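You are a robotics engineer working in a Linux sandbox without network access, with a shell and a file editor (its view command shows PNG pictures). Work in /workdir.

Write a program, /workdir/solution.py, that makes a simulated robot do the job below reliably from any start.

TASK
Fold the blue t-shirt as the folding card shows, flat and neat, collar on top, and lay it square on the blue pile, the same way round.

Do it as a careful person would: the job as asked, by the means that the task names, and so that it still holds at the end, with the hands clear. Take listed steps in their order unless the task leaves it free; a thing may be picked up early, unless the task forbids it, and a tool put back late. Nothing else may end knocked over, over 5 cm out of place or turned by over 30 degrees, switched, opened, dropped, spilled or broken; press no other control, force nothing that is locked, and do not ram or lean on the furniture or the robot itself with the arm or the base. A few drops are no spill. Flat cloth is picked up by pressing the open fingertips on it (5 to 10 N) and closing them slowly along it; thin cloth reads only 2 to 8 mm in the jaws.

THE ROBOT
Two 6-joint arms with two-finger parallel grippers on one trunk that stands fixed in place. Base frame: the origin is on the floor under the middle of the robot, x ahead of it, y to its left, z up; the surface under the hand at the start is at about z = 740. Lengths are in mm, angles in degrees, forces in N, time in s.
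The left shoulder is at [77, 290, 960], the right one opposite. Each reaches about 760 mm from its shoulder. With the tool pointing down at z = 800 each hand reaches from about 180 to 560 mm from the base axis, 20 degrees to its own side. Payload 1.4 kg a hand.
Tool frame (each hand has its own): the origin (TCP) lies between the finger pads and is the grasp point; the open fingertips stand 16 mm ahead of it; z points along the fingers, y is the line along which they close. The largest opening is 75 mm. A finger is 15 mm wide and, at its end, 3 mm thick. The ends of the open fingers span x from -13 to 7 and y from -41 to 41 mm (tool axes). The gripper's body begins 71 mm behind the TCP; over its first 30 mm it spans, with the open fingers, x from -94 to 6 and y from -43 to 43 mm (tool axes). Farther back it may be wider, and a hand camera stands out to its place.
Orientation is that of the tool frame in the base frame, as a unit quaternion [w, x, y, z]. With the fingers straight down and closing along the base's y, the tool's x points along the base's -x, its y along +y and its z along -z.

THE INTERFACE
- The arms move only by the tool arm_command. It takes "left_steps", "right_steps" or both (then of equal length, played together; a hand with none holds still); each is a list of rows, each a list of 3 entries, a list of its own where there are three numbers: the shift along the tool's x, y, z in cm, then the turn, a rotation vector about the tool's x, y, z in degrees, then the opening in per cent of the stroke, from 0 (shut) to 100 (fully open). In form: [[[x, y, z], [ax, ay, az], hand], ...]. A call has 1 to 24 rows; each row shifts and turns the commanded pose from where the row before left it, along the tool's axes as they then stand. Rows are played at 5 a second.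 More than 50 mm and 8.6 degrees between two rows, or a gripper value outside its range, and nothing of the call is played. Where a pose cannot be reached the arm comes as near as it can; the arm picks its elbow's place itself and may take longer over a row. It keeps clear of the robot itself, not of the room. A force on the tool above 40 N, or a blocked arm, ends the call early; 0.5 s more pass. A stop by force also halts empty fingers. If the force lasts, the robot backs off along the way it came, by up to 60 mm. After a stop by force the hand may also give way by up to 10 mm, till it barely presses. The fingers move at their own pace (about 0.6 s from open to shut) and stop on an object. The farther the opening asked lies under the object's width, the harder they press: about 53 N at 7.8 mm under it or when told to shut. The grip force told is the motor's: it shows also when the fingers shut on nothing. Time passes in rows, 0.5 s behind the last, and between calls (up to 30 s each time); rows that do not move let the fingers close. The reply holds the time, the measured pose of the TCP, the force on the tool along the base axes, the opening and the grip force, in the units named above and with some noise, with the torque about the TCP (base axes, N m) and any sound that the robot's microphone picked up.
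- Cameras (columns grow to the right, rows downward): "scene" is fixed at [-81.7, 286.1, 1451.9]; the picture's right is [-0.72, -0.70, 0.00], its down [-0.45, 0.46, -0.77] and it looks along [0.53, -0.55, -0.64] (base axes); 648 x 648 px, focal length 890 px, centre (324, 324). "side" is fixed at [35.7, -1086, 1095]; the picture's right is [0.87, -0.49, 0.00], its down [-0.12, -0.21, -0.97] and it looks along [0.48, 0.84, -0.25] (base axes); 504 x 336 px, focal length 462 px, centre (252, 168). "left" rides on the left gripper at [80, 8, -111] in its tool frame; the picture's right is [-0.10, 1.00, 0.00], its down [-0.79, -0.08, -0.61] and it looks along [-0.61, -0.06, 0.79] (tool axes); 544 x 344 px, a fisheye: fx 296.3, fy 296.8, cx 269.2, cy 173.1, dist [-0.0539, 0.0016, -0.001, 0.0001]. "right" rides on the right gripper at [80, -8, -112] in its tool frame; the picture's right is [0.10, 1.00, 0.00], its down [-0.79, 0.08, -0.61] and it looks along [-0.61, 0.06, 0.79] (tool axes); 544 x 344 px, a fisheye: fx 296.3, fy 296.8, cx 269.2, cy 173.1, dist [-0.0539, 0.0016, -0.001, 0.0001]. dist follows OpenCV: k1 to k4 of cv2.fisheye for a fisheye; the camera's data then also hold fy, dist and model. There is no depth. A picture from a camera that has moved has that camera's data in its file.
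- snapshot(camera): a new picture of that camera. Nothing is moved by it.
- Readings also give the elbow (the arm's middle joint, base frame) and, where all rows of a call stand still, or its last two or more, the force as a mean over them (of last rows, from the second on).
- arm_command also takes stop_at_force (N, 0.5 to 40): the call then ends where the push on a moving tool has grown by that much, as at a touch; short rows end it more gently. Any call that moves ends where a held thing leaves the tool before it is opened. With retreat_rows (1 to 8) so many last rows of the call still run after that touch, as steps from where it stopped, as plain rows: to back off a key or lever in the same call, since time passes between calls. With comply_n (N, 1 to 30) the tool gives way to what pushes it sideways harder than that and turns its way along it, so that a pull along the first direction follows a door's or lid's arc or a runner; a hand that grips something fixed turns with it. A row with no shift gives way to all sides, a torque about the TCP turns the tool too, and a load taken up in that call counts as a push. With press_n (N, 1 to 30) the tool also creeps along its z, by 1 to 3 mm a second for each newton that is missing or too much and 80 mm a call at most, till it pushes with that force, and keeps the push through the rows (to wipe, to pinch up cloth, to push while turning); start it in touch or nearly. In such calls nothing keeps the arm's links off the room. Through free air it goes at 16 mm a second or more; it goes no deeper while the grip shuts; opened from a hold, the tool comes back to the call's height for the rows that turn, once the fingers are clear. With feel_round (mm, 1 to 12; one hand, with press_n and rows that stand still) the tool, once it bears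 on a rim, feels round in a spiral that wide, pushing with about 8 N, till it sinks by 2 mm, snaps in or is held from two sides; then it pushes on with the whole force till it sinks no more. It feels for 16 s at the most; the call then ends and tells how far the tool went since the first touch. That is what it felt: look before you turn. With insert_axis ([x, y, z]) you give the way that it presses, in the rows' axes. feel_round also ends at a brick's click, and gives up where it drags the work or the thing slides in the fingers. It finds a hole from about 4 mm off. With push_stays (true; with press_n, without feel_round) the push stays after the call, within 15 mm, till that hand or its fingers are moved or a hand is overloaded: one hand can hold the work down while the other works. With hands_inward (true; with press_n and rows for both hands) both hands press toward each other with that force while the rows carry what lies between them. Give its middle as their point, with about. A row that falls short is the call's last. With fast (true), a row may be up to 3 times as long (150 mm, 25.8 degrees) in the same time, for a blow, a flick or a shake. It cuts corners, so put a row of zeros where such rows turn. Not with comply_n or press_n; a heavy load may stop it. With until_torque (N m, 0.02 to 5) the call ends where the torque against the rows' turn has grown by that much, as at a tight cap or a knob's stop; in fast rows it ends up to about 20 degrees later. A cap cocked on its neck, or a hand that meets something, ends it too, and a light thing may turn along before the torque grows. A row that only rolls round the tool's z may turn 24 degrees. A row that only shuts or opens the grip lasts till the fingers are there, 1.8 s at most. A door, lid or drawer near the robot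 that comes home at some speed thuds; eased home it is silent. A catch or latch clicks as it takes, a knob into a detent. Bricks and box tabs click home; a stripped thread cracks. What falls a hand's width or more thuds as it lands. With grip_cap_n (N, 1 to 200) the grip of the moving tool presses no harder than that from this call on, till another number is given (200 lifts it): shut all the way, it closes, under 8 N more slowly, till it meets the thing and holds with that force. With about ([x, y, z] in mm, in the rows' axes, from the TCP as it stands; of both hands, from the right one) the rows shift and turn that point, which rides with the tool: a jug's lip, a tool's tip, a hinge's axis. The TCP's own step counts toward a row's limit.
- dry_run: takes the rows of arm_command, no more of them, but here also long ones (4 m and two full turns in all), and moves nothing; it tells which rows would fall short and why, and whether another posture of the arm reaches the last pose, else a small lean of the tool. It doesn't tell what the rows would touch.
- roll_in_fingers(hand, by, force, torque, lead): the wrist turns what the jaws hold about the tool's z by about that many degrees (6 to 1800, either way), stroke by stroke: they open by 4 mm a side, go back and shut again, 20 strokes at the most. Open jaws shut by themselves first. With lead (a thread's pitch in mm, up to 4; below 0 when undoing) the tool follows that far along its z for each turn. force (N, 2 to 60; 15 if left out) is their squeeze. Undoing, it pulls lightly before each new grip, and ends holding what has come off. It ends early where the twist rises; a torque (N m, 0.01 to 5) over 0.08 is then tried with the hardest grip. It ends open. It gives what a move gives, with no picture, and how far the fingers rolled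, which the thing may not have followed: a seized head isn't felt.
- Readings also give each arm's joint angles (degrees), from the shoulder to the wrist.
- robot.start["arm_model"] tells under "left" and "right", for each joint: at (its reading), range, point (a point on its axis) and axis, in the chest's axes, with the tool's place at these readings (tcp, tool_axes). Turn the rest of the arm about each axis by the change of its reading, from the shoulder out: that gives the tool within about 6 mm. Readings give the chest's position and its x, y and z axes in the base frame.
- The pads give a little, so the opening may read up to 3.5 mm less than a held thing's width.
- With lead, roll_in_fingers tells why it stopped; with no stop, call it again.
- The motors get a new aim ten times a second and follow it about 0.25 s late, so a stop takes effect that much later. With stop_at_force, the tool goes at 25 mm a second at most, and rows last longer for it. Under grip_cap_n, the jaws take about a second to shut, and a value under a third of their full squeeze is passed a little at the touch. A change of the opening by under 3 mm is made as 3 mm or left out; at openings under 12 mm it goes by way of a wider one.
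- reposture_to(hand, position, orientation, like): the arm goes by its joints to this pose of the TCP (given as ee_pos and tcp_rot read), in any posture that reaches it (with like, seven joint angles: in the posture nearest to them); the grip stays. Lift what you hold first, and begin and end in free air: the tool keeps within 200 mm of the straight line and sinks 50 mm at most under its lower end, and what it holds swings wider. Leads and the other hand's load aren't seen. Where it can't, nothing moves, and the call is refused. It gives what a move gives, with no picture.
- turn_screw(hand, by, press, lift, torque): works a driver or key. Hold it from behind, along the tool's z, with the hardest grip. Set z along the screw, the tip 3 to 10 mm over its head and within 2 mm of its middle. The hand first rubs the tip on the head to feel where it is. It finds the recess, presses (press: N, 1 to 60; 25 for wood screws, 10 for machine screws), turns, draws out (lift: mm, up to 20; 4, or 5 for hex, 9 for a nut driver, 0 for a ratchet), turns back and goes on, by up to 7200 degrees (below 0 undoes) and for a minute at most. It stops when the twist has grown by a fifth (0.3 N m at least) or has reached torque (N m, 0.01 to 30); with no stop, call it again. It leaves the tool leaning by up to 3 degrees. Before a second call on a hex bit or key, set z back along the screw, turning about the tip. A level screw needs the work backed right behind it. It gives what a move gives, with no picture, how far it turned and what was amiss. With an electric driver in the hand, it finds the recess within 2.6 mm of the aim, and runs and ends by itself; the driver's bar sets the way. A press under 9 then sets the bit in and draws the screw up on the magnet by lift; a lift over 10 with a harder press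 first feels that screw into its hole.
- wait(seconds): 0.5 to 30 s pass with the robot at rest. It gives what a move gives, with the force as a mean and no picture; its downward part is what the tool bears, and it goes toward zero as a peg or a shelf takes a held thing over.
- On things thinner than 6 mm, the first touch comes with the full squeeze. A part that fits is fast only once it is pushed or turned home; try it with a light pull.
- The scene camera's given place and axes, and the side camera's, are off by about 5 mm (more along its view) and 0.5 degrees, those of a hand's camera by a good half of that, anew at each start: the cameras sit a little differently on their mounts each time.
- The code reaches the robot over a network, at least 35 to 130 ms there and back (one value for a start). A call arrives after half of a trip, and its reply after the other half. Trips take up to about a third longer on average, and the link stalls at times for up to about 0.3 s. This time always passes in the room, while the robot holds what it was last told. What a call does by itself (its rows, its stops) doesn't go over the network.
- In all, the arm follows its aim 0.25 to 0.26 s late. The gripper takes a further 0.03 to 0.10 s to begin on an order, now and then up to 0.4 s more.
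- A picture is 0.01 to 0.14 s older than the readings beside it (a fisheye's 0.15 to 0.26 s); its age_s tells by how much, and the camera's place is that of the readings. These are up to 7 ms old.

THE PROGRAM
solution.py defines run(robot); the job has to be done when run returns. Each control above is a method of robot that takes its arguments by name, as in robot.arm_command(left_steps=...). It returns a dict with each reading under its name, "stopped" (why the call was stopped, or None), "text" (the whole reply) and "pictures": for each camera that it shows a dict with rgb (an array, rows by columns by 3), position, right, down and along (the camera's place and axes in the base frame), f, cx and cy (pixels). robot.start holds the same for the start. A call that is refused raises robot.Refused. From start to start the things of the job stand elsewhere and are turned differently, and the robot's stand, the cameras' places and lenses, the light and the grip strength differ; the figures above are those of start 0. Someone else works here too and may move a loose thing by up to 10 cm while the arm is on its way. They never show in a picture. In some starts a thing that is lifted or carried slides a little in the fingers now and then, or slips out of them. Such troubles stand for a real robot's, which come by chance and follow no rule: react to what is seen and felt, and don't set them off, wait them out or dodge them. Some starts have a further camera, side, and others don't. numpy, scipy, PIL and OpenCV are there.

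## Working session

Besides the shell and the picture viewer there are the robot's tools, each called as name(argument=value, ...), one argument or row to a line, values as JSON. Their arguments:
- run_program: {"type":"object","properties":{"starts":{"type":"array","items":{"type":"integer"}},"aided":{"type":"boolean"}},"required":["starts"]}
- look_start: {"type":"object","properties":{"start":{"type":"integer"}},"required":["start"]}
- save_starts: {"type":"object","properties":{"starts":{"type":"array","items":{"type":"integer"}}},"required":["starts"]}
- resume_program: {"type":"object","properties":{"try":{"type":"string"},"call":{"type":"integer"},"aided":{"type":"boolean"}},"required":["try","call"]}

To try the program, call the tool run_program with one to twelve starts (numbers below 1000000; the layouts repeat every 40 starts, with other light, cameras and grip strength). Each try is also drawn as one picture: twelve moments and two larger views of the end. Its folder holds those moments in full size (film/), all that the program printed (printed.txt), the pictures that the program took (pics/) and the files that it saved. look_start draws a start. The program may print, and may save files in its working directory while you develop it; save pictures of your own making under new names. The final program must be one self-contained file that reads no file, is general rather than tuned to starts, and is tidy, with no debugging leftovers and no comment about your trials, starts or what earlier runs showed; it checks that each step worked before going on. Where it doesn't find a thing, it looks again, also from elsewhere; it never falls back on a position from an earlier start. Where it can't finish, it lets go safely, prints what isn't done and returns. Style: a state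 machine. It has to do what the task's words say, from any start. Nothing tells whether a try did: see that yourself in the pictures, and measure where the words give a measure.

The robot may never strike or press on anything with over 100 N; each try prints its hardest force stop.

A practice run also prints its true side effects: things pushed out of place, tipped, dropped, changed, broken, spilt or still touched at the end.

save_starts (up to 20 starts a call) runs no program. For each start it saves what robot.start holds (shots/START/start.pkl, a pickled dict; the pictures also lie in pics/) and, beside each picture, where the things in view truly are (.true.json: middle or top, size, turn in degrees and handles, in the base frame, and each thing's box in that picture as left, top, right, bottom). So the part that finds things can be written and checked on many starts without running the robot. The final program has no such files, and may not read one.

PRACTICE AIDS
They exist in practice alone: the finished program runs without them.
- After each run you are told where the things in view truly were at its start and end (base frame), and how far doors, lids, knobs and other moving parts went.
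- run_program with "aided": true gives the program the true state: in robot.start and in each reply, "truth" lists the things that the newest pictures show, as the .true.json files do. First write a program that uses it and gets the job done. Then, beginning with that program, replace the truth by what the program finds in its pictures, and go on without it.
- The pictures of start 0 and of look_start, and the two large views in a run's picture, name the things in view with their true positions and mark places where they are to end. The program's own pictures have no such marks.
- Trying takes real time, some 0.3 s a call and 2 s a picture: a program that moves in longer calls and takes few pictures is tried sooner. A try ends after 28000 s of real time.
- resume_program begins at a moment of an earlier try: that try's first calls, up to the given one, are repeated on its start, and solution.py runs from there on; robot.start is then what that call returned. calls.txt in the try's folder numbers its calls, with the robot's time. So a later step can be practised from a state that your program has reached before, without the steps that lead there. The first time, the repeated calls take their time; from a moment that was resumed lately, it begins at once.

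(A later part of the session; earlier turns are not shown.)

```bash
cd /workdir; cat prog/d_job.py
```

```text
# --------------------------------------------------------------------------
# Handling cloth
# --------------------------------------------------------------------------

# A pinch near an edge of the cloth: the inner finger lands depth inside the edge.
# borders are the lines along which the cloth is expected to end there, for a last look.
Grip = namedtuple("Grip", "edge inward depth opening angles borders", defaults=((),))
# How a cloth is pinched: its height loose and pressed, the push, how far the hand
# follows the outer finger (1 leaves the inner one still), and the least good opening.
Stuff = namedtuple("Stuff", "loose pressed force follow thinnest")
ONE_LAYER = Stuff(3, -1, 8.5, 1.0, EMPTY)
TWO_LAYERS = Stuff(10, -1, 10.0, 0.5, 2.4)
ALL_LAYERS = Stuff(25, 1, 11.5, 0.5, 3.9)
BUNDLE = ALL_LAYERS._replace(loose=35, pressed=6)
TOUCH = 2.0        # the push with which a hand first settles on the cloth
HEEL = 10.0        # a tilted finger touches this far behind the middle of its end
NEAREST = 236.0    # nearer to the trunk than this x, a hand can't pinch a hem
FARTHEST = 730.0   # farther from its shoulder than this, a hand lies too flat to let go of cloth
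# The arch in which cloth is laid over: its height against a half circle's, how much lower its second half is, rows.
Arch = namedtuple("Arch", "rise flatten rows")


def off_trunk(tip, room=NEAREST - 30):
    return np.r_[max(tip[0], room), tip[1:]]


def within_reach(hand, tip):
    out = (tip - SHOULDER[hand]) * [1, 1, 0]
    return tip - unit(out) * max(norm(out) - FARTHEST, 0)


class Hands:
    """Pinching, laying over and pushing cloth on the table."""

    def __init__(self, arms, eyes):
        self.arms, self.eyes = arms, eyes

    def approach(self, goals, weights=(1, 1, 1)):
        """Bring hands to their goals and a hand without one out of the way."""
        goals = {hand: goals.get(hand) or self.arms.parked(hand) for hand in HANDS}
        for _ in range(3):
            if self.arms.travel(goals, weights):
                return
            self.let_go()
        raise GiveUp("a hand was stopped on its way")

    def let_go(self, hands=HANDS, gap=36.0):
        """Open where the hands are and rise clear."""
        ways = {hand: way._replace(force=NO_FORCE, gap=max(gap, way.gap))
                for hand, way in self.arms.way.items() if hand in hands}
        self.arms.move({hand: [way, way, way._replace(tip=way.tip + 70 * UP)] for hand, way in ways.items()})

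    def edge_shift(self, hand, grip, level):
        """How far off its expected place the hand sees the cloth; None if its edge isn't there."""
        view, depths = self.eyes.view(hand), np.arange(-40.0, 41.0)
        normals, shifts = [], []
        for start, end in grip.borders:
            normal = toward(heading(end - start) + 90)
            normal *= np.sign(normal[:2] @ ((grip.edge + grip.depth * grip.inward)[:2] - start))
            lines = mix(start, end, shares(24)[:, None])[:, None] + np.outer(depths, normal[:2])
            cloth, shown = (view.sample(mask, lines, level) for mask in (view.cloth, view.shown))
            edges = np.cumsum(shown * 1 - cloth * 2, 1).argmax(1)
            found = [depths[at] + 0.5 for at, blue, seen in zip(edges, cloth, shown)
                     if 6 <= at < len(depths) - 7 and seen[at - 5:at + 7].all()
                     and blue[at + 1:].sum() > 0.8 * seen[at + 1:].sum()]
            if len(found) >= 6:
                normals.append(normal)
                shifts.append(np.median(found))
            elif not shifts:
                return None
        return np.linalg.pinv(normals) @ shifts

    def press(self, ways, force, weights):
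        """Bear down on the cloth until each hand reads that force.  Gives the pushes that do it, or None."""
        def bear(pushes, steps, rest):
            goals = {hand: way._replace(force=-pushes[hand] * UP) for hand, way in ways.items()}
            return self.arms.move({hand: [between(self.arms.way[hand], goal, share) for share in shares(steps)]
                                   + [goal] * rest for hand, goal in goals.items()}, weights)

        descent = max(norm(way.tip - self.arms.way[hand].tip) for hand, way in ways.items())
        if not bear({hand: TOUCH for hand in ways}, int(descent / 5) + 1, 0):
            return None
        pushes = {hand: min(force - self.arms.force(hand)[2], force / 2) + TOUCH / 2 for hand in ways}
        for _ in range(4):
            if not bear(pushes, 2, 2):
                return None
            missing = {hand: force - self.arms.force(hand)[2] for hand in ways}
            pushes = {hand: pushes[hand] + missing[hand] for hand in ways}
            if max(map(abs, missing.values())) < 2.5:
                break
        return pushes

    def pinch(self, grips, stuff, harder=0.0, weights=(4, 3, 8)):
        """Press the open fingertips on the cloth and close them along it.

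        Gives how far each edge lay off its expected place, or None (with the hands clear) without a good hold.
        """
        arms, angles, closing = self.arms, {}, {}
        off = {hand: np.zeros(3) for hand in grips}
        for hand, grip in grips.items():
            lowest = grip.edge + grip.inward * grip.depth / 2 - 8 * UP
            angles[hand] = arms.reachable(hand, lowest, grip.angles, weights)[0]
            closing[hand] = toward(angles[hand][0] + 90) * np.sign(toward(angles[hand][0] + 90) @ grip.inward)

        def way(hand, height, shut=0.0, push=0.0):
            grip = grips[hand]
            depth = grip.depth - 1 - grip.opening / 2 * (1 - shut * stuff.follow)
            height += HEEL * abs(np.sin(np.radians(angles[hand][1])))
            return Way(grip.edge + off[hand] + depth * closing[hand] + height * UP, angles[hand],
                       grip.opening * (1 - shut), -push * UP)

        def hover(hand, height):
            """As wide open as the trunk and the card allow, for a free view."""
            above, low = way(hand, height), way(hand, stuff.loose)
            by_trunk = (above.tip[0] - NEAREST + 28) / max(abs(closing[hand][0]), 0.1)
            by_card = 18 + arms.posture(hand, low.tip, low.angles).card_gaps(arms.card).min()
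            return above._replace(gap=np.clip(2 * min(by_trunk, by_card), above.gap, OPEN))

        def look():
            if not arms.move({hand: [hover(hand, stuff.loose + 20)] * 2 for hand in grips}, weights):
                return False
            arms.settle(grips, (1, 1, 0))
            off.update({hand: self.edge_shift(hand, grip, grip.edge[2] + min(stuff.loose / 2 + 1, 6))
                        for hand, grip in grips.items() if len(grip.borders)})
            return all(shift is not None for shift in off.values())

        def lower():
            return arms.move({hand: [way(hand, stuff.loose + up) for up in (20, 17, 14)] for hand in grips}, weights)

        def close():
            pushes = self.press({hand: way(hand, stuff.pressed) for hand in grips}, stuff.force + harder, weights)
            return pushes and arms.move({hand: [way(hand, stuff.pressed, shut, pushes[hand])
                                                for shut in np.r_[0, shares(6), 1]] for hand in grips}, weights)

        self.approach({hand: hover(hand, 80) for hand in grips}, weights)
        enough = max(EMPTY, stuff.thinnest - harder)
        if look() and lower() and close() and all(arms.gap(hand) > enough for hand in grips):
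            return off
        self.let_go(grips)
        return None

    def lay_over(self, goals, arch, release, weights=(1, 1, 1), bow=np.zeros(3)):
        """Carry what is pinched in an arch to the goals and let it slide off the fingers there."""
        arms, paths, leaving = self.arms, {}, {}
        for hand, goal in goals.items():
            start = arms.way[hand]
            arms.trim[hand] = np.zeros(3)
            span = (goal.tip - start.tip) * [1, 1, 0]
            paths[hand] = []
            for share in shares(arch.rows):
                height = arch.rise * norm(span) / 2 * np.sin(np.pi * share)
                height *= 1 - arch.flatten * max(0, 2 * ease(share) - 1) ** 0.7
                tip = mix(start.tip, goal.tip, ease(share)) + height * UP + bow * np.sin(np.pi * ease(share))
                paths[hand].append(Way(tip, mix(start.angles, goal.angles, share), 0))
            leaving[hand] = [(goal.tip + onward * unit(span) + up * UP, gap) for onward, up, gap in release]
        starts = {hand: arms.way[hand]._replace(force=NO_FORCE) for hand in goals}
        if not self.carry(paths, weights):
            self.put_back(starts)
            return False
        self.release(leaving, weights)
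        return True

    def carry(self, paths, weights):
        """Follow paths with cloth in the hands.  False if that was cut short or the cloth was lost."""
        return self.arms.move(paths, weights) and all(self.arms.gap(hand) > EMPTY for hand in paths)

    def release(self, leaving, weights):
        """Open the hands on their way through the places given (hand: list of fingertips and opening)."""
        paths = {hand: [Way(off_trunk(tip), self.arms.way[hand].angles, gap) for tip, gap in steps]
                 for hand, steps in leaving.items()}
        if not self.arms.move(paths, weights):
            self.let_go(leaving)

    def put_back(self, starts):
        """After a slip: lay what is still held back where it was taken, and let go."""
        if any(self.arms.gap(hand) > EMPTY for hand in starts):
            paths = {}
            for hand, start in starts.items():
                here = self.arms.way[hand]
                paths[hand] = [Way(mix(here.tip, start.tip + 8 * UP, share) + 40 * np.sin(np.pi * share) * UP,
                                   mix(here.angles, start.angles, share), 0) for share in shares(12)]
            self.arms.move(paths)
        self.let_go(starts)

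    def push(self, start, goal, spots, stuff, force, gap, count, tilt=0.0):
        """Press open hands on the cloth and slide it from one frame to another.

        spots holds each hand's u, v and yaw in the moving frame.
        """
        weights = (3, 2, 4)

        def way(hand, frame, height, push=0.0, drag=0.0):
            u, v, yaw = spots[hand]
            onward = unit(goal(u, v) - start(u, v)) * min(1, norm(goal(u, v) - start(u, v)) / 40)
            return Way(frame(u, v, height), (frame.angle + yaw, tilt, 0), gap, drag * onward - push * UP)

        self.approach({hand: way(hand, start, stuff.loose + 70) for hand in spots}, weights)
        frames = [start.towards(goal, (share + ease(share)) / 2) for share in shares(count)] + [goal]
        self.arms.move({hand: [way(hand, start, stuff.loose + 5)] for hand in spots}, weights)
        pushes = self.press({hand: way(hand, start, stuff.pressed) for hand in spots}, force, weights)
        if pushes and self.arms.move({hand: [way(hand, frame, stuff.pressed, pushes[hand], 0.6 * force)
                                             for frame in frames] for hand in spots}, weights):
            self.arms.settle(spots, (1, 1, 0))
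            self.arms.move({hand: [self.arms.way[hand]] for hand in spots}, weights)
        self.let_go(spots)


# --------------------------------------------------------------------------
# The job
# --------------------------------------------------------------------------

# Where a hand presses to slide the spread shirt (u, v).
HEM_SPOT, SLEEVE_SPOT = (30.0, 130.0), (325.0, 200.0)
# Folding a side: where its sleeve is taken (u, v), the line over which that is laid, and its way there.
CUFF = (335.0, 252.5)
CREASE = {1: ((0.0, 63.0), (400.0, 94.0)), -1: ((0.0, 65.0), (400.0, 96.0))}
SLEEVE_ARCH, SLEEVE_BOW, SLEEVE_WEIGHTS = Arch(0.68, 0.4, 12), 40.0, (2, 1, 8)
# Folding the hem up: it is taken so far inside its sides and its edge, with this opening,
# and laid at this u from this height.
HEM_INSET, HEM_DEPTH, HEM_OPENING, HEM_END, HEM_HEIGHT = 15.0, 41.0, 36.0, 409.0, 33.0
# Taking the folded shirt: so far inside its sides and its fold, with this opening.
FOLD_INSET, FOLD_DEPTH, FOLD_OPENING = 26.0, 37.0, 59.0
TILT_AT_PINCH, TILT_HANGING, TILT_AT_END = (34, 28), (50, 28), (40, 28)    # left hand, right hand
CARRY_WEIGHTS = (1.5, 1, 1)
# Laying it on the pile: the hands go from one u, v to the other, starting this much lower than the shirt is long.
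FAR_END, NEAR_END, DIP = np.array([124.0, 10.0]), np.array([-80.0, -2.0]), 41.0
# A folded shirt's print lies at this u; the shirt counts as square within this many mm.
PRINT_PLACE, SQUARE = -21.0, 8.0
SQUARE_FORCE = 11.0
# Letting go: rows of (onward, up, opening), and for the fold of (back, outward, up, opening).
FLAP_RELEASE = ((4, 0, 10), (10, 0, 22), (16, 0, 32), (24, 6, 32), (30, 25, 32), (30, 70, 32))
HEM_RELEASE = ((3, 0, 10), (9, 2, 20), (16, 5, 28), (24, 12, 28), (22, 35, 28), (0, 70, 28))
FOLD_RELEASE = ((0, 0, 0, 12), (0, 0, 0, 24), (2, 6, 3, 36), (4, 24, 20, 36), (4, 40, 80, 36))


class Hold:
    """Both hands' hold on the fold.  They keep their places on the shirt, and keep it taut."""

    def __init__(self, arms, collar):
        self.starts = {hand: arms.way[hand]._replace(force=NO_FORCE) for hand in HANDS}
        left, right = (way.tip for way in self.starts.values())
        self.middle, self.apart = (left + right) / 2, norm(left - right) / 2 + 4
        tips = np.array([arms.felt(hand).tip for hand in HANDS])
        shirt = Frame(tips.mean(0), heading(collar - tips.mean(0)))
        # How much nearer to the collar the left hand is than the middle; half of what is read is error.
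        self.ahead = 0.45 * shirt.local(tips)[0, 0]
        self.angle = wrap(shirt.angle + 180)
        self.pose = None                        # the last of the poses that the hands went through
        arms.trim = {hand: np.zeros(3) for hand in HANDS}

    def paths(self, poses):
        """The hands' paths for poses: the middle between them, its heading, the way to the collar, their tilts."""
        return {hand: [Way(place + side * (self.apart * toward(angle + 90) + self.ahead * unit(onward)),
                           (angle - 90 * side, tilts[HANDS.index(hand)], 0), 0)
                       for place, angle, onward, tilts in poses]
                for hand, side in SIDE.items()}


class Job:
    """The states of the job.  Each is a method that returns the next one, or None at the end."""

    def __init__(self, robot):
        self.arms = Arms(robot)
        self.eyes = Eyes(robot, self.arms)
        self.hands = Hands(self.arms, self.eyes)
        self.tries, self.misses = Counter(), 0
        self.left_to_do = ["fold the sides in", "fold the hem up", "lay the shirt on the pile"]
        self.shirt = self.bundle = self.pile = self.top = None
        self.folded, self.widths = (), {}
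        self.size = FOLDED_SIZE
        self.free = self.table_edge = self.stray = self.stage = self.marks = self.hold = None

    def attempt(self, what, limit):
        """Count an attempt; gives the number of earlier ones."""
< truncated lines 275-432 >
...%s sleeve in" % hand, 4)
        grip = Grip(shirt(CUFF[0], side * CUFF[1]), -side * shirt.v, 22 + 3 * retries, 34,
                    (shirt.angle + 15 * side, 0, 0), [shirt.place(HALF_SHIRT[at:at + 2] * [1, side]) for at in (3, 5)])
        off = self.hands.pinch({hand: grip}, ONE_LAYER, retries / 2, SLEEVE_WEIGHTS)
        if off:
            tip = within_reach(hand, self.across_crease(self.arms.way[hand].tip - off[hand], side) + off[hand])
            goal = Way(np.r_[tip[:2], TABLE + 10], (shirt.angle - 15 * side, 0, 0), 0)
            self.hands.lay_over({hand: goal}, SLEEVE_ARCH, FLAP_RELEASE, bow=-SLEEVE_BOW * shirt.u)
        return self.inspect_shirt

    def across_crease(self, point, side):
        start, end = (self.shirt(u, side * v) for u, v in CREASE[side])
        across = np.cross(UP, unit(end - start))
        return point - 2 * across * dot(point - start, across)

    def tuck_in(self):
        """Lay a corner that stayed out over onto the strip."""
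        retries = self.attempt("tuck in what sticks out", 4)
        (u, v), shirt = self.stray, self.shirt
        side = int(np.sign(v))
        hand = HAND_ON[side]
        grip = Grip(shirt(np.clip(u, 14, 400), v), -side * shirt.v, 30, 36, (shirt.angle, 0, 0))
        held = self.hands.pinch({hand: grip}, ONE_LAYER._replace(loose=8, follow=0.5), retries / 2, SLEEVE_WEIGHTS)
        if held:
            goal = Way(self.across_crease(self.arms.way[hand].tip, side) + 10 * UP, grip.angles, 0)
            self.hands.lay_over({hand: goal}, Arch(0.8, 0.0, 9), FLAP_RELEASE)
        return self.inspect_shirt

    def hem_room(self):
        """How much nearer to the trunk the hem could lie and still be pinched."""
        return min(self.shirt(HEM_DEPTH - HEM_OPENING / 2, v)[0] for v in (-70, 70)) - NEAREST

    def make_room(self):
        """Slide the strip away from the trunk, by its far end."""
        self.attempt("make room at the hem", 3)
        goal = self.shirt.moved(18 - self.hem_room(), 0)
        self.hands.push(self.shirt, goal, {hand: (345, 62 * SIDE[hand], -90 * SIDE[hand]) for hand in HANDS},
                        TWO_LAYERS._replace(loose=25), 4.5, 60, 8, 30)
        self.shirt = goal
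        return self.inspect_shirt

    def fold_hem(self):
        """Take the hem's corners with both hands and lay them at the collar."""
        retries = self.attempt("fold the hem up", 5)
        shirt, left, right = self.shirt, self.widths[1], self.widths[-1]
        middle, apart = (left - right) / 2, np.clip((left[0] + right[0]) / 2 - HEM_INSET, 50, 85)
        tilt = 30 + 0.6 * max(66 - apart, 0)
        grips = {}
        for side in (1, -1):
            width = self.widths[side][0]
            borders = np.array([[(0, 20), (0, width - 8)], [(12, width), (70, width)]]) * [1, side]
            grips[HAND_ON[side]] = Grip(shirt(0, middle[0] + side * apart), shirt.u, HEM_DEPTH, HEM_OPENING,
                                        (shirt.angle - 90 * side, tilt, 0), shirt.place(borders))
        if not self.hands.pinch(grips, TWO_LAYERS, retries * 0.8):
            return self.inspect_shirt
        apart = norm(self.arms.way["left"].tip - self.arms.way["right"].tip) / 2
        pull = min(1.1 * (self.reach(shirt, HEM_END - HEM_DEPTH, apart) - 575), self.hem_room() + 8)
        if pull > 12:
            ways = {hand: self.arms.way[hand]._replace(force=NO_FORCE) for hand in HANDS}
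            self.arms.move({hand: [way._replace(tip=way.tip + 12 * UP - pull * share * shirt.u)
                                   for share in np.linspace(0, 1, 7)] for hand, way in ways.items()}, (2, 3, 1))
            shirt = self.shirt = shirt.moved(-pull, 0)
        goals = {HAND_ON[side]: Way(shirt(HEM_END - HEM_DEPTH, middle[1] + side * apart, HEM_HEIGHT),
                                    (shirt.angle - 90 * side, tilt, 15 * side), 0) for side in (1, -1)}
        if not self.hands.lay_over(goals, Arch(0.75, 0.0, 16), HEM_RELEASE, (2, 3, 1)):
            return self.inspect_shirt
        self.bundle = shirt.moved(SHIRT_LENGTH - FOLDED_SIZE[0] / 2, middle.mean())
        return self.inspect_bundle

    # ---- Turning the bundle round and laying it on the pile

    def inspect_bundle(self):
        """Measure the folded shirt, and see whether it lies ready to be taken by its fold."""
        self.attempt("turn the folded shirt round", 12)
        views = self.eyes.overview(self.bundle.origin[0] - 150, self.bundle.origin[1] + self.elsewhere(), 190)
        top = TopMap(views, TABLE + 12)
        top.cloth &= ~TopMap.covered(self.pile.place(folded_outline()), 20)
        guess, score = top.search(folded_outline(self.size), self.bundle.angle + np.arange(-40, 41, 4),
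                                  norm(MAP_CELLS - self.bundle.origin[:2]) < 140)
        if not self.found(score > 0.45):
            return self.inspect_bundle
        x = fit_solid(views, lambda x: bundle_solid(guess.moved(*x[:3]), self.size + x[3:]),
                      (20, 20, 10, 20, 15, 15))[0]
        self.bundle, self.size = guess.moved(*x[:3]), self.size + x[3:]
        self.done("fold the hem up")
        self.stage = self.turning_place()
        if abs(wrap(self.bundle.angle - 180)) < 14 and norm(self.bundle.origin - self.stage) < 45:
            return self.find_pile
        return self.turn_bundle

    def turning_place(self):
        """A place between the arms with room to turn the folded shirt."""
        radius = norm(self.size[:2]) / 2
        places = MAP_CELLS[::2, ::2].reshape(-1, 2)
        places = places[norm(places - (400, -20)) < 200]
        room = np.minimum(signed_distance(self.pile.place(folded_outline()), places) - 30,
                          self.table_edge.local(places)[:, 0] - 10)
        cost = norm(places - (400, -20)) + 5 * np.maximum(radius - room, 0)
        return np.r_[places[cost.argmin()], TABLE]

    def turn_bundle(self):
        """Slide the folded shirt to that place, or turn it there, under a flat-pressed open hand."""
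        bundle = self.bundle
        hand = min(HANDS, key=lambda hand: norm(bundle.origin - SHOULDER[hand]))
        far = norm(bundle.origin - self.stage) > 60
        angle = 0 if far else np.clip(wrap(180 - bundle.angle) * 1.05, -100, 100)
        outward = heading(self.stage - SHOULDER[hand])
        self.bundle = Frame(self.stage, bundle.angle + angle)
        self.hands.push(bundle, self.bundle, {hand: (0, 0, outward - angle / 2 - bundle.angle)},
                        BUNDLE, 5 if far else 8, OPEN, max(10, int(abs(angle) / 6)))
        self.bundle = Frame(self.stage, bundle.angle + 0.85 * angle)
        return self.inspect_bundle

    def pile_views(self):
        """The pile as the fixed camera sees it, and from two places above it."""
        hand = HAND_ON[int(np.sign(self.pile.origin[1]))]
        views = [self.eyes.view("scene")]
        for v in (-55 * SIDE[hand], 55 * SIDE[hand]):
            tip = self.pile(-90, v + self.elsewhere(), 185 + abs(self.elsewhere()) / 2)
            tip[0] = max(tip[0], 240)
            self.hands.approach({hand: Way(tip, (self.pile.angle / 2, 0, 0), OPEN)})
            views.append(self.eyes.view(hand))
        return views

    def find_pile(self):
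        """Measure the pile from near by."""
        self.attempt("find the pile", 6)
        views = self.pile_views()
        top = TopMap(views, TABLE + PILE_HEIGHT / 2)
        top.cloth &= ~TopMap.covered(self.bundle.place(folded_outline(self.size)), 20)
        guess, score = top.search(folded_outline(), self.pile.angle + np.arange(-24, 25, 4),
                                  norm(MAP_CELLS - self.pile.origin[:2]) < 160)
        if not self.found(score > 0.45):
            return self.find_pile
        expected, self.pile = self.pile, self.fit_pile(views, guess)
        self.marks = self.pile_marks(views)
        return self.find_pile if norm(self.pile.origin - expected.origin) > 45 else self.pick_up

    def pile_marks(self, views):
        """u, v of the print on the pile, for each camera that sees it."""
        found = {view.camera: find_print(view, self.pile, 0) for view in views}
        return {camera: place[:2] for camera, place in found.items() if place is not None}

    def pick_up(self):
        """Take the folded shirt by the corners of its fold and lift it till it hangs."""
        retries = self.attempt("pick up the folded shirt", 5)
        bundle, fold, width = self.bundle, -self.size[0] / 2, self.size[1] / 2
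        borders = np.array([[(fold, 15), (fold, width - 22)], [(fold + 25, width), (fold + 80, width)]])
        depth = FOLD_DEPTH + 3 * min(retries, 2)
        grips = {hand: Grip(bundle(fold, -side * (width - FOLD_INSET)), bundle.u, depth, FOLD_OPENING,
                            (wrap(bundle.angle + 180) - 90 * side, TILT_AT_PINCH[HANDS.index(hand)], -2 * side),
                            bundle.place(borders * [1, -side])) for hand, side in SIDE.items()}
        if not self.hands.pinch(grips, ALL_LAYERS, retries * 0.7):
            return self.inspect_bundle
        hold = self.hold = Hold(self.arms, collar=bundle(-fold, 0))
        onward = toward(hold.angle + 180)
        poses = [(hold.middle + 90 * (1 - np.cos(share * np.pi / 2)) * onward + 310 * share * UP,
                  hold.angle, mix(onward, -UP, share), TILT_AT_PINCH) for share in shares(9)]
        return self.carry_to_pile if self.take_through(poses) else self.put_down

    def take_through(self, poses):
        self.hold.pose = poses[-1]
        return self.hands.carry(self.hold.paths(poses), CARRY_WEIGHTS)

    def put_down(self):
        """A hand has lost the folded shirt: bring it back to where it was taken."""
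        self.hands.put_back(self.hold.starts)
        return self.inspect_bundle

    def off_pile(self, short, aside):
        """The frame of a shirt that lies short of the pile's, with its collar end off to the left."""
        return self.pile.moved(-short, aside / 2, np.degrees(aside / self.size[0]))

    def landing(self):
        """Where the shirt is laid: on the pile's own frame, or nearer if the arms don't reach its far end."""
        for short in range(0, 120, 5):
            frame = self.off_pile(short, -np.sign(self.pile.origin[1]) * min(0.6 * short, 45))
            paths = self.hold.paths([(frame(*FAR_END, self.size[0]), frame.angle, -UP, TILT_HANGING)])
            if all(self.arms.reachable(hand, way.tip, way.angles, CARRY_WEIGHTS)[1] < 11
                   for hand, (way,) in paths.items()):
                break
        return frame

    def carry_to_pile(self):
        """Bring the hanging shirt over the pile's far end, and see that the pile is still in its place."""
        self.attempt("reach the pile", 4)
        frame = self.top = self.landing()
        place, angle, _, tilts = self.hold.pose
        above = frame(*FAR_END, self.size[0] + 22)
        poses = [(mix(place, above, ease(share)), mix(angle, frame.angle, ease(share)), -UP,
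                  mix(tilts, TILT_HANGING, share)) for share in shares(16)]
        if not self.take_through(poses):
            return self.put_down
        marks = self.pile_marks([self.eyes.view(camera) for camera in self.marks])
        moves = [marks[camera] - mark for camera, mark in self.marks.items() if camera in marks]
        if len(moves) > 1 and min(norm(move) for move in moves) > 20 and norm(moves[0] - moves[1]) < 30:
            self.pile = self.pile.moved(*moves[0])
            return self.carry_to_pile
        return self.lay_on_pile

    def lay_on_pile(self):
        """Let the collar down on the pile's far end and draw the fold back to its near end: print up."""
        frame, length = self.top, self.size[0]
        nearest = max((NEAREST - 36 + self.hold.apart * abs(frame.u[1]) - frame.origin[0]) / frame.u[0],
                      frame.local(self.pile(-128, 0))[0])
        poses = [(frame(*FAR_END, length), frame.angle, -UP, TILT_HANGING)]
        for share in np.r_[0, shares(18)]:
            back, up = mix((share, 1 - share), toward(90 - 90 * share)[:2], 0.4)
            u, v = mix(FAR_END, NEAR_END, back)
            poses.append((frame(max(u, nearest), v, mix(20, length - DIP, up)), frame.angle,
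                          mix(-UP, frame.u, share), mix(TILT_HANGING, TILT_AT_END, share)))
        self.take_through(poses)
        self.hands.release({hand: [(self.arms.way[hand].tip - back * frame.u + out * side * frame.v + up * UP, gap)
                                   for back, out, up, gap in FOLD_RELEASE] for hand, side in SIDE.items()},
                           CARRY_WEIGHTS)
        return self.square_up if norm(frame.origin - self.pile.origin) > 40 else self.inspect_pile

    def inspect_pile(self):
        """See by its print, and by what overhangs at the shoulders, whether the shirt lies square on the pile."""
        self.attempt("lay the shirt square on the pile", 7)
        self.hands.approach({})
        views = self.pile_views()[1:]
        seen = [place for place in (find_print(view, self.pile, PRINT_HEIGHT) for view in views) if place is not None]
        if not self.found(bool(seen)):
            return self.inspect_pile
        u, v, angle = np.mean(seen, 0)
        short, aside = max(PRINT_PLACE - u, 0), 0.7 * (v + 100 * np.radians(angle))
        left, right, near = overhangs(views, self.pile)
        if np.isfinite(left - right):
            aside = 0.65 * (left - right) + np.clip(aside / 2, -5, 5)
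        if near > 8:
            short = (short + near - 4) / 2
        self.top = self.off_pile(short, aside)
        miss = max(short, abs(aside))
        if miss > SQUARE and self.tries["square up"] < 4:
            return self.square_up
        if miss < 20:
            self.done("lay the shirt on the pile")
        return None

    def square_up(self):
        """Slide the shirt into line under an open hand pressed on its chest."""
        retries = self.attempt("square up", 4)
        top, pile = self.top, self.pile
        spot = 20 if pile.local(top.origin)[0] < -12 else 38
        way = pile(spot, 0) - top(spot, 0)
        # The layers shear before the shirt slides, most of all lengthwise, and spring back afterwards.
        slack = 5 + 2 * retries + abs(unit(way) @ pile.u) * np.clip(14 - norm(way) / 4, 0, 10)
        goal = Frame(pile.origin + slack * unit(way), pile.angle, pile.origin[2])
        self.hands.push(top, goal, {HAND_ON[int(np.sign(pile.origin[1]))]: (spot, 0, 0)}, BUNDLE, SQUARE_FORCE, OPEN,
                        max(8, int(norm(way) / 7)))
        return self.inspect_pile


def run(robot):
    job = Job(robot)
    state = job.survey
    try:
        while state:
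            state = state()
    except (GiveUp, robot.Refused) as reason:
        print("Stopping:", reason)
        job.hands.let_go()
    job.arms.travel({hand: job.arms.parked(hand) for hand in HANDS})
    print("Not done: " + "; ".join(job.left_to_do) if job.left_to_do else "The shirt is folded and on the pile.")
```

```bash
cd /workdir; sed -n 272,436p prog/d_job.py
```

```text
    def attempt(self, what, limit):
        """Count an attempt; gives the number of earlier ones."""
        self.tries[what] += 1
        if self.tries[what] > limit:
            raise GiveUp("could not " + what)
        return self.tries[what] - 1

    def done(self, step):
        if step in self.left_to_do:
            self.left_to_do.remove(step)

    # ---- Finding things

    def found(self, success):
        """Count the looks in a row that found nothing."""
        self.misses = 0 if success else self.misses + 1
        return success

    def elsewhere(self):
        """How far to the left of their usual places the hands look from, after such looks."""
        return (0, 60, -60)[self.misses % 3]

    def survey(self):
        """Find the spread shirt, the pile and the free table, and learn the cameras' errors."""
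        attempt = self.attempt("find the shirt and the pile", 5)
        near_edge, middle = ((240, 0), (330, 0), (240, -120), (240, 120), (420, 0))[attempt]
        views = self.eyes.overview(near_edge, middle, 230)
        everywhere = np.ones(MAP_CELLS.shape[:2], bool)
        shirt, score = TopMap(views).search(shirt_outline(), range(-44, 45, 4), everywhere)
        if score < 0.55:
            return self.survey
        shirt = self.calibrate(views, shirt, (45, 28, 14, 7))
        all_views = views + self.eyes.side_views(shirt(220, 0))
        self.shirt = shirt = self.calibrate(all_views, shirt, (24, 12, 6))
        under_shirt = TopMap.covered(shirt.place(shirt_outline()), 12)
        aside = ~TopMap.covered(shirt.place(shirt_outline()), 90)
        raised = TopMap(views, TABLE + PILE_HEIGHT / 2)
        raised.cloth &= ~under_shirt
        pile, score = raised.search(folded_outline(), range(-40, 41, 5), aside & (MAP_CELLS[..., 0] < 620))
        if score < 0.45:
            return self.survey
        self.pile = self.fit_pile(views, pile)
        top = TopMap(views)
        self.table_edge = front_edge(top.wood)
        in_front = shirt.local(MAP_CELLS)[..., 0] < 60
        under_pile = TopMap.covered(self.pile.place(folded_outline()), 10)
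        self.free = (top.wood | under_shirt | in_front) & ~under_pile
        taken = TopMap(all_views).wood | TopMap.covered(shirt.place(shirt_outline()), 4) | under_pile
        self.arms.card = find_card(all_views, ~taken & (MAP_CELLS[..., 0] > 400))
        return self.draw_near

    def calibrate(self, views, shirt, gates):
        """Learn the joints' and the cameras' errors from the spread shirt.  Gives its frame."""
        x, errors = fit_solid(views, lambda x: shirt_solid(shirt.moved(*x)), (30, 30, 5), UNKNOWN_VIEW, gates, trust=6)
        self.eyes.learn(views, errors)
        return shirt.moved(*x)

    @staticmethod
    def fit_pile(views, guess):
        x = fit_solid(views, lambda x: pile_solid(guess.moved(*x)), (25, 25, 10))[0]
        return Frame(guess(x[0], x[1]), guess.angle + x[2], TABLE + PILE_HEIGHT)

    def inspect_shirt(self):
        """See where the shirt lies and which of its sides are in."""
        self.attempt("fold the sides in", 14)
        views = self.eyes.overview(self.shirt.origin[0], self.shirt(200, 0)[1] + self.elsewhere())
        top = TopMap(views)
        top.cloth &= ~TopMap.covered(self.pile.place(folded_outline()), 40)
        nearby = norm(MAP_CELLS - self.shirt.origin[:2]) < 140
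        angles = self.shirt.angle + np.arange(-18, 19, 3)
        matches = {sides: top.search(shirt_outline(sides), angles, nearby) for sides in ((), (1,), (-1,), (1, -1))}
        self.folded = max(matches, key=lambda sides: matches[sides][1])
        guess, score = matches[self.folded]
        if not self.found(score > 0.45):
            return self.inspect_shirt
        x = fit_solid(views, lambda x: shirt_solid(guess.moved(*x[:3]), self.folded, 92 + x[3:5], 92 + x[5:7]),
                      (20, 15, 4, 10, 10, 10, 10), trust=2)[0]
        self.shirt, self.widths = guess.moved(*x[:3]), {1: 92 + x[3:5], -1: 92 + x[5:7]}
        self.stray = self.stray_point(top)
        if self.stray is not None:
            return self.tuck_in
        if len(self.folded) < 2:
            return self.fold_side
        self.done("fold the sides in")
        return self.make_room if self.hem_room() < 0 else self.fold_hem

    def stray_point(self, top):
        """u, v of the cloth that sticks out farthest from a folded side, if any does."""
        cloth = cv2.morphologyEx(top.cloth.astype(np.uint8), cv2.MORPH_OPEN, np.ones((3, 3)))
        patch = cv2.connectedComponents(cloth)[1]
        under_strip = TopMap.covered(self.shirt.place(shirt_outline((1, -1))))
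        points = self.shirt.local(MAP_CELLS[patch == np.bincount(patch[under_strip & (cloth > 0)]).argmax()])
        points = points[np.isin(np.sign(points[:, 1]), self.folded) & (abs(points[:, 1]) < 280)
                        & (abs(points[:, 0] - SHIRT_LENGTH / 2) < SHIRT_LENGTH / 2 + 40)]
        out = points[abs(points[:, 1]) > mix(103, 118, points[:, 0] / SHIRT_LENGTH)]
        if len(out) < 6:
            return None
        tips = out[abs(out[:, 1]) > abs(out[:, 1]).max() - 8]
        return tips[norm(tips - np.median(tips, 0)).argmin()]

    # ---- Folding

    @staticmethod
    def reach(shirt, u, v):
        """How far the arm that has farther to go must reach for the point u, v of its own side."""
        return max(norm((shirt(u, side * v) - SHOULDER[HAND_ON[side]])[:2]) for side in (1, -1))

    def strain(self, shirt):
        """By how much folding the sleeves would overstretch an arm, with the shirt in this place."""
        return max(self.reach(shirt, CUFF[0], 235) - 565, self.reach(shirt, CUFF[0], -60) - 655)

    def cuff_room(self, shirt):
        """How far the cuffs lie from the card, and from the pile."""
        cuffs = np.array([shirt(CUFF[0], side * CUFF[1]) for side in (1, -1)])
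        return np.array([self.arms.card.distance(cuffs).min(),
                         signed_distance(self.pile.place(folded_outline()), cuffs[:, :2]).min()])

    def draw_near(self):
        """Slide the spread shirt over the free table, if it lies too far off or against the card or the pile."""
        shirt, outline = self.shirt, shirt_outline()
        if self.strain(shirt) < 18 and np.all(self.cuff_room(shirt) > (14, 66)):
            return self.fold_side
        blocked = ~(self.free | TopMap.covered(shirt.place(outline), 35))

        def cost(goal):
            return (max(self.strain(goal), -5) + np.maximum((50, 76) - self.cuff_room(goal), 0) @ (0.7, 1.5)
                    + norm(goal.origin - shirt.origin) / 8 + abs(goal.angle - shirt.angle) / 2)

        def fits(goal):
            border = goal.place(outline)
            return (self.table_edge.local(border)[:, 0].min() > 5 and border[:, 0].min() > 170
                    and np.sum(TopMap.covered(border, 35) & blocked) < 12)

        goals = [Frame(shirt.origin + (dx, dy, 0), shirt.angle + angle)
                 for dx in range(-100, 1, 10) for dy in range(-100, 101, 10) for angle in range(-12, 13, 4)]
        goal = next(filter(fits, sorted(goals, key=cost)), shirt)
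        if cost(goal) > cost(shirt) - 8:
            return self.fold_side
        back, aside = shirt.local(goal(SHIRT_LENGTH / 2, 0)) - (SHIRT_LENGTH / 2, 0)
        lead = int(np.sign(aside)) if abs(aside) > 1.5 * abs(back) else 0
        if lead and norm((shirt(SLEEVE_SPOT[0], lead * SLEEVE_SPOT[1]) - SHOULDER[HAND_ON[lead]])[:2]) > 620:
            self.pull(shirt.moved(back, 0), 0)
        self.pull(goal, lead)
        return self.inspect_shirt

    def pull(self, goal, lead):
        """Slide the spread shirt by the edge that leads: a side (lead is 1 or -1), or else the hem."""
        spots = {}
        for hand, side in SIDE.items():
            u, v = HEM_SPOT[0], HEM_SPOT[1] * (lead or side)
            u += max(0, NEAREST + 8 - min(self.shirt(u, v)[0], goal(u, v)[0]))
            spots[hand] = (SLEEVE_SPOT[0], side * SLEEVE_SPOT[1], 0) if side == lead else (u, v, -60 * side)
        self.hands.push(self.shirt, goal, spots, ONE_LAYER, 4.5, 60, 10)
        self.shirt = goal

    def fold_side(self):
        """Take a sleeve by its cuff and lay it over; the side of the shirt follows it."""
        side = 1 if -1 in self.folded else -1
        hand, shirt = HAND_ON[side], self.shirt
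        retries = self.attempt("fold the %s sleeve in" % hand, 4)
        grip = Grip(shirt(CUFF[0], side * CUFF[1]), -side * shirt.v, 22 + 3 * retries, 34,
                    (shirt.angle + 15 * side, 0, 0), [shirt.place(HALF_SHIRT[at:at + 2] * [1, side]) for at in (3, 5)])
        off = self.hands.pinch({hand: grip}, ONE_LAYER, retries / 2, SLEEVE_WEIGHTS)
        if off:
```

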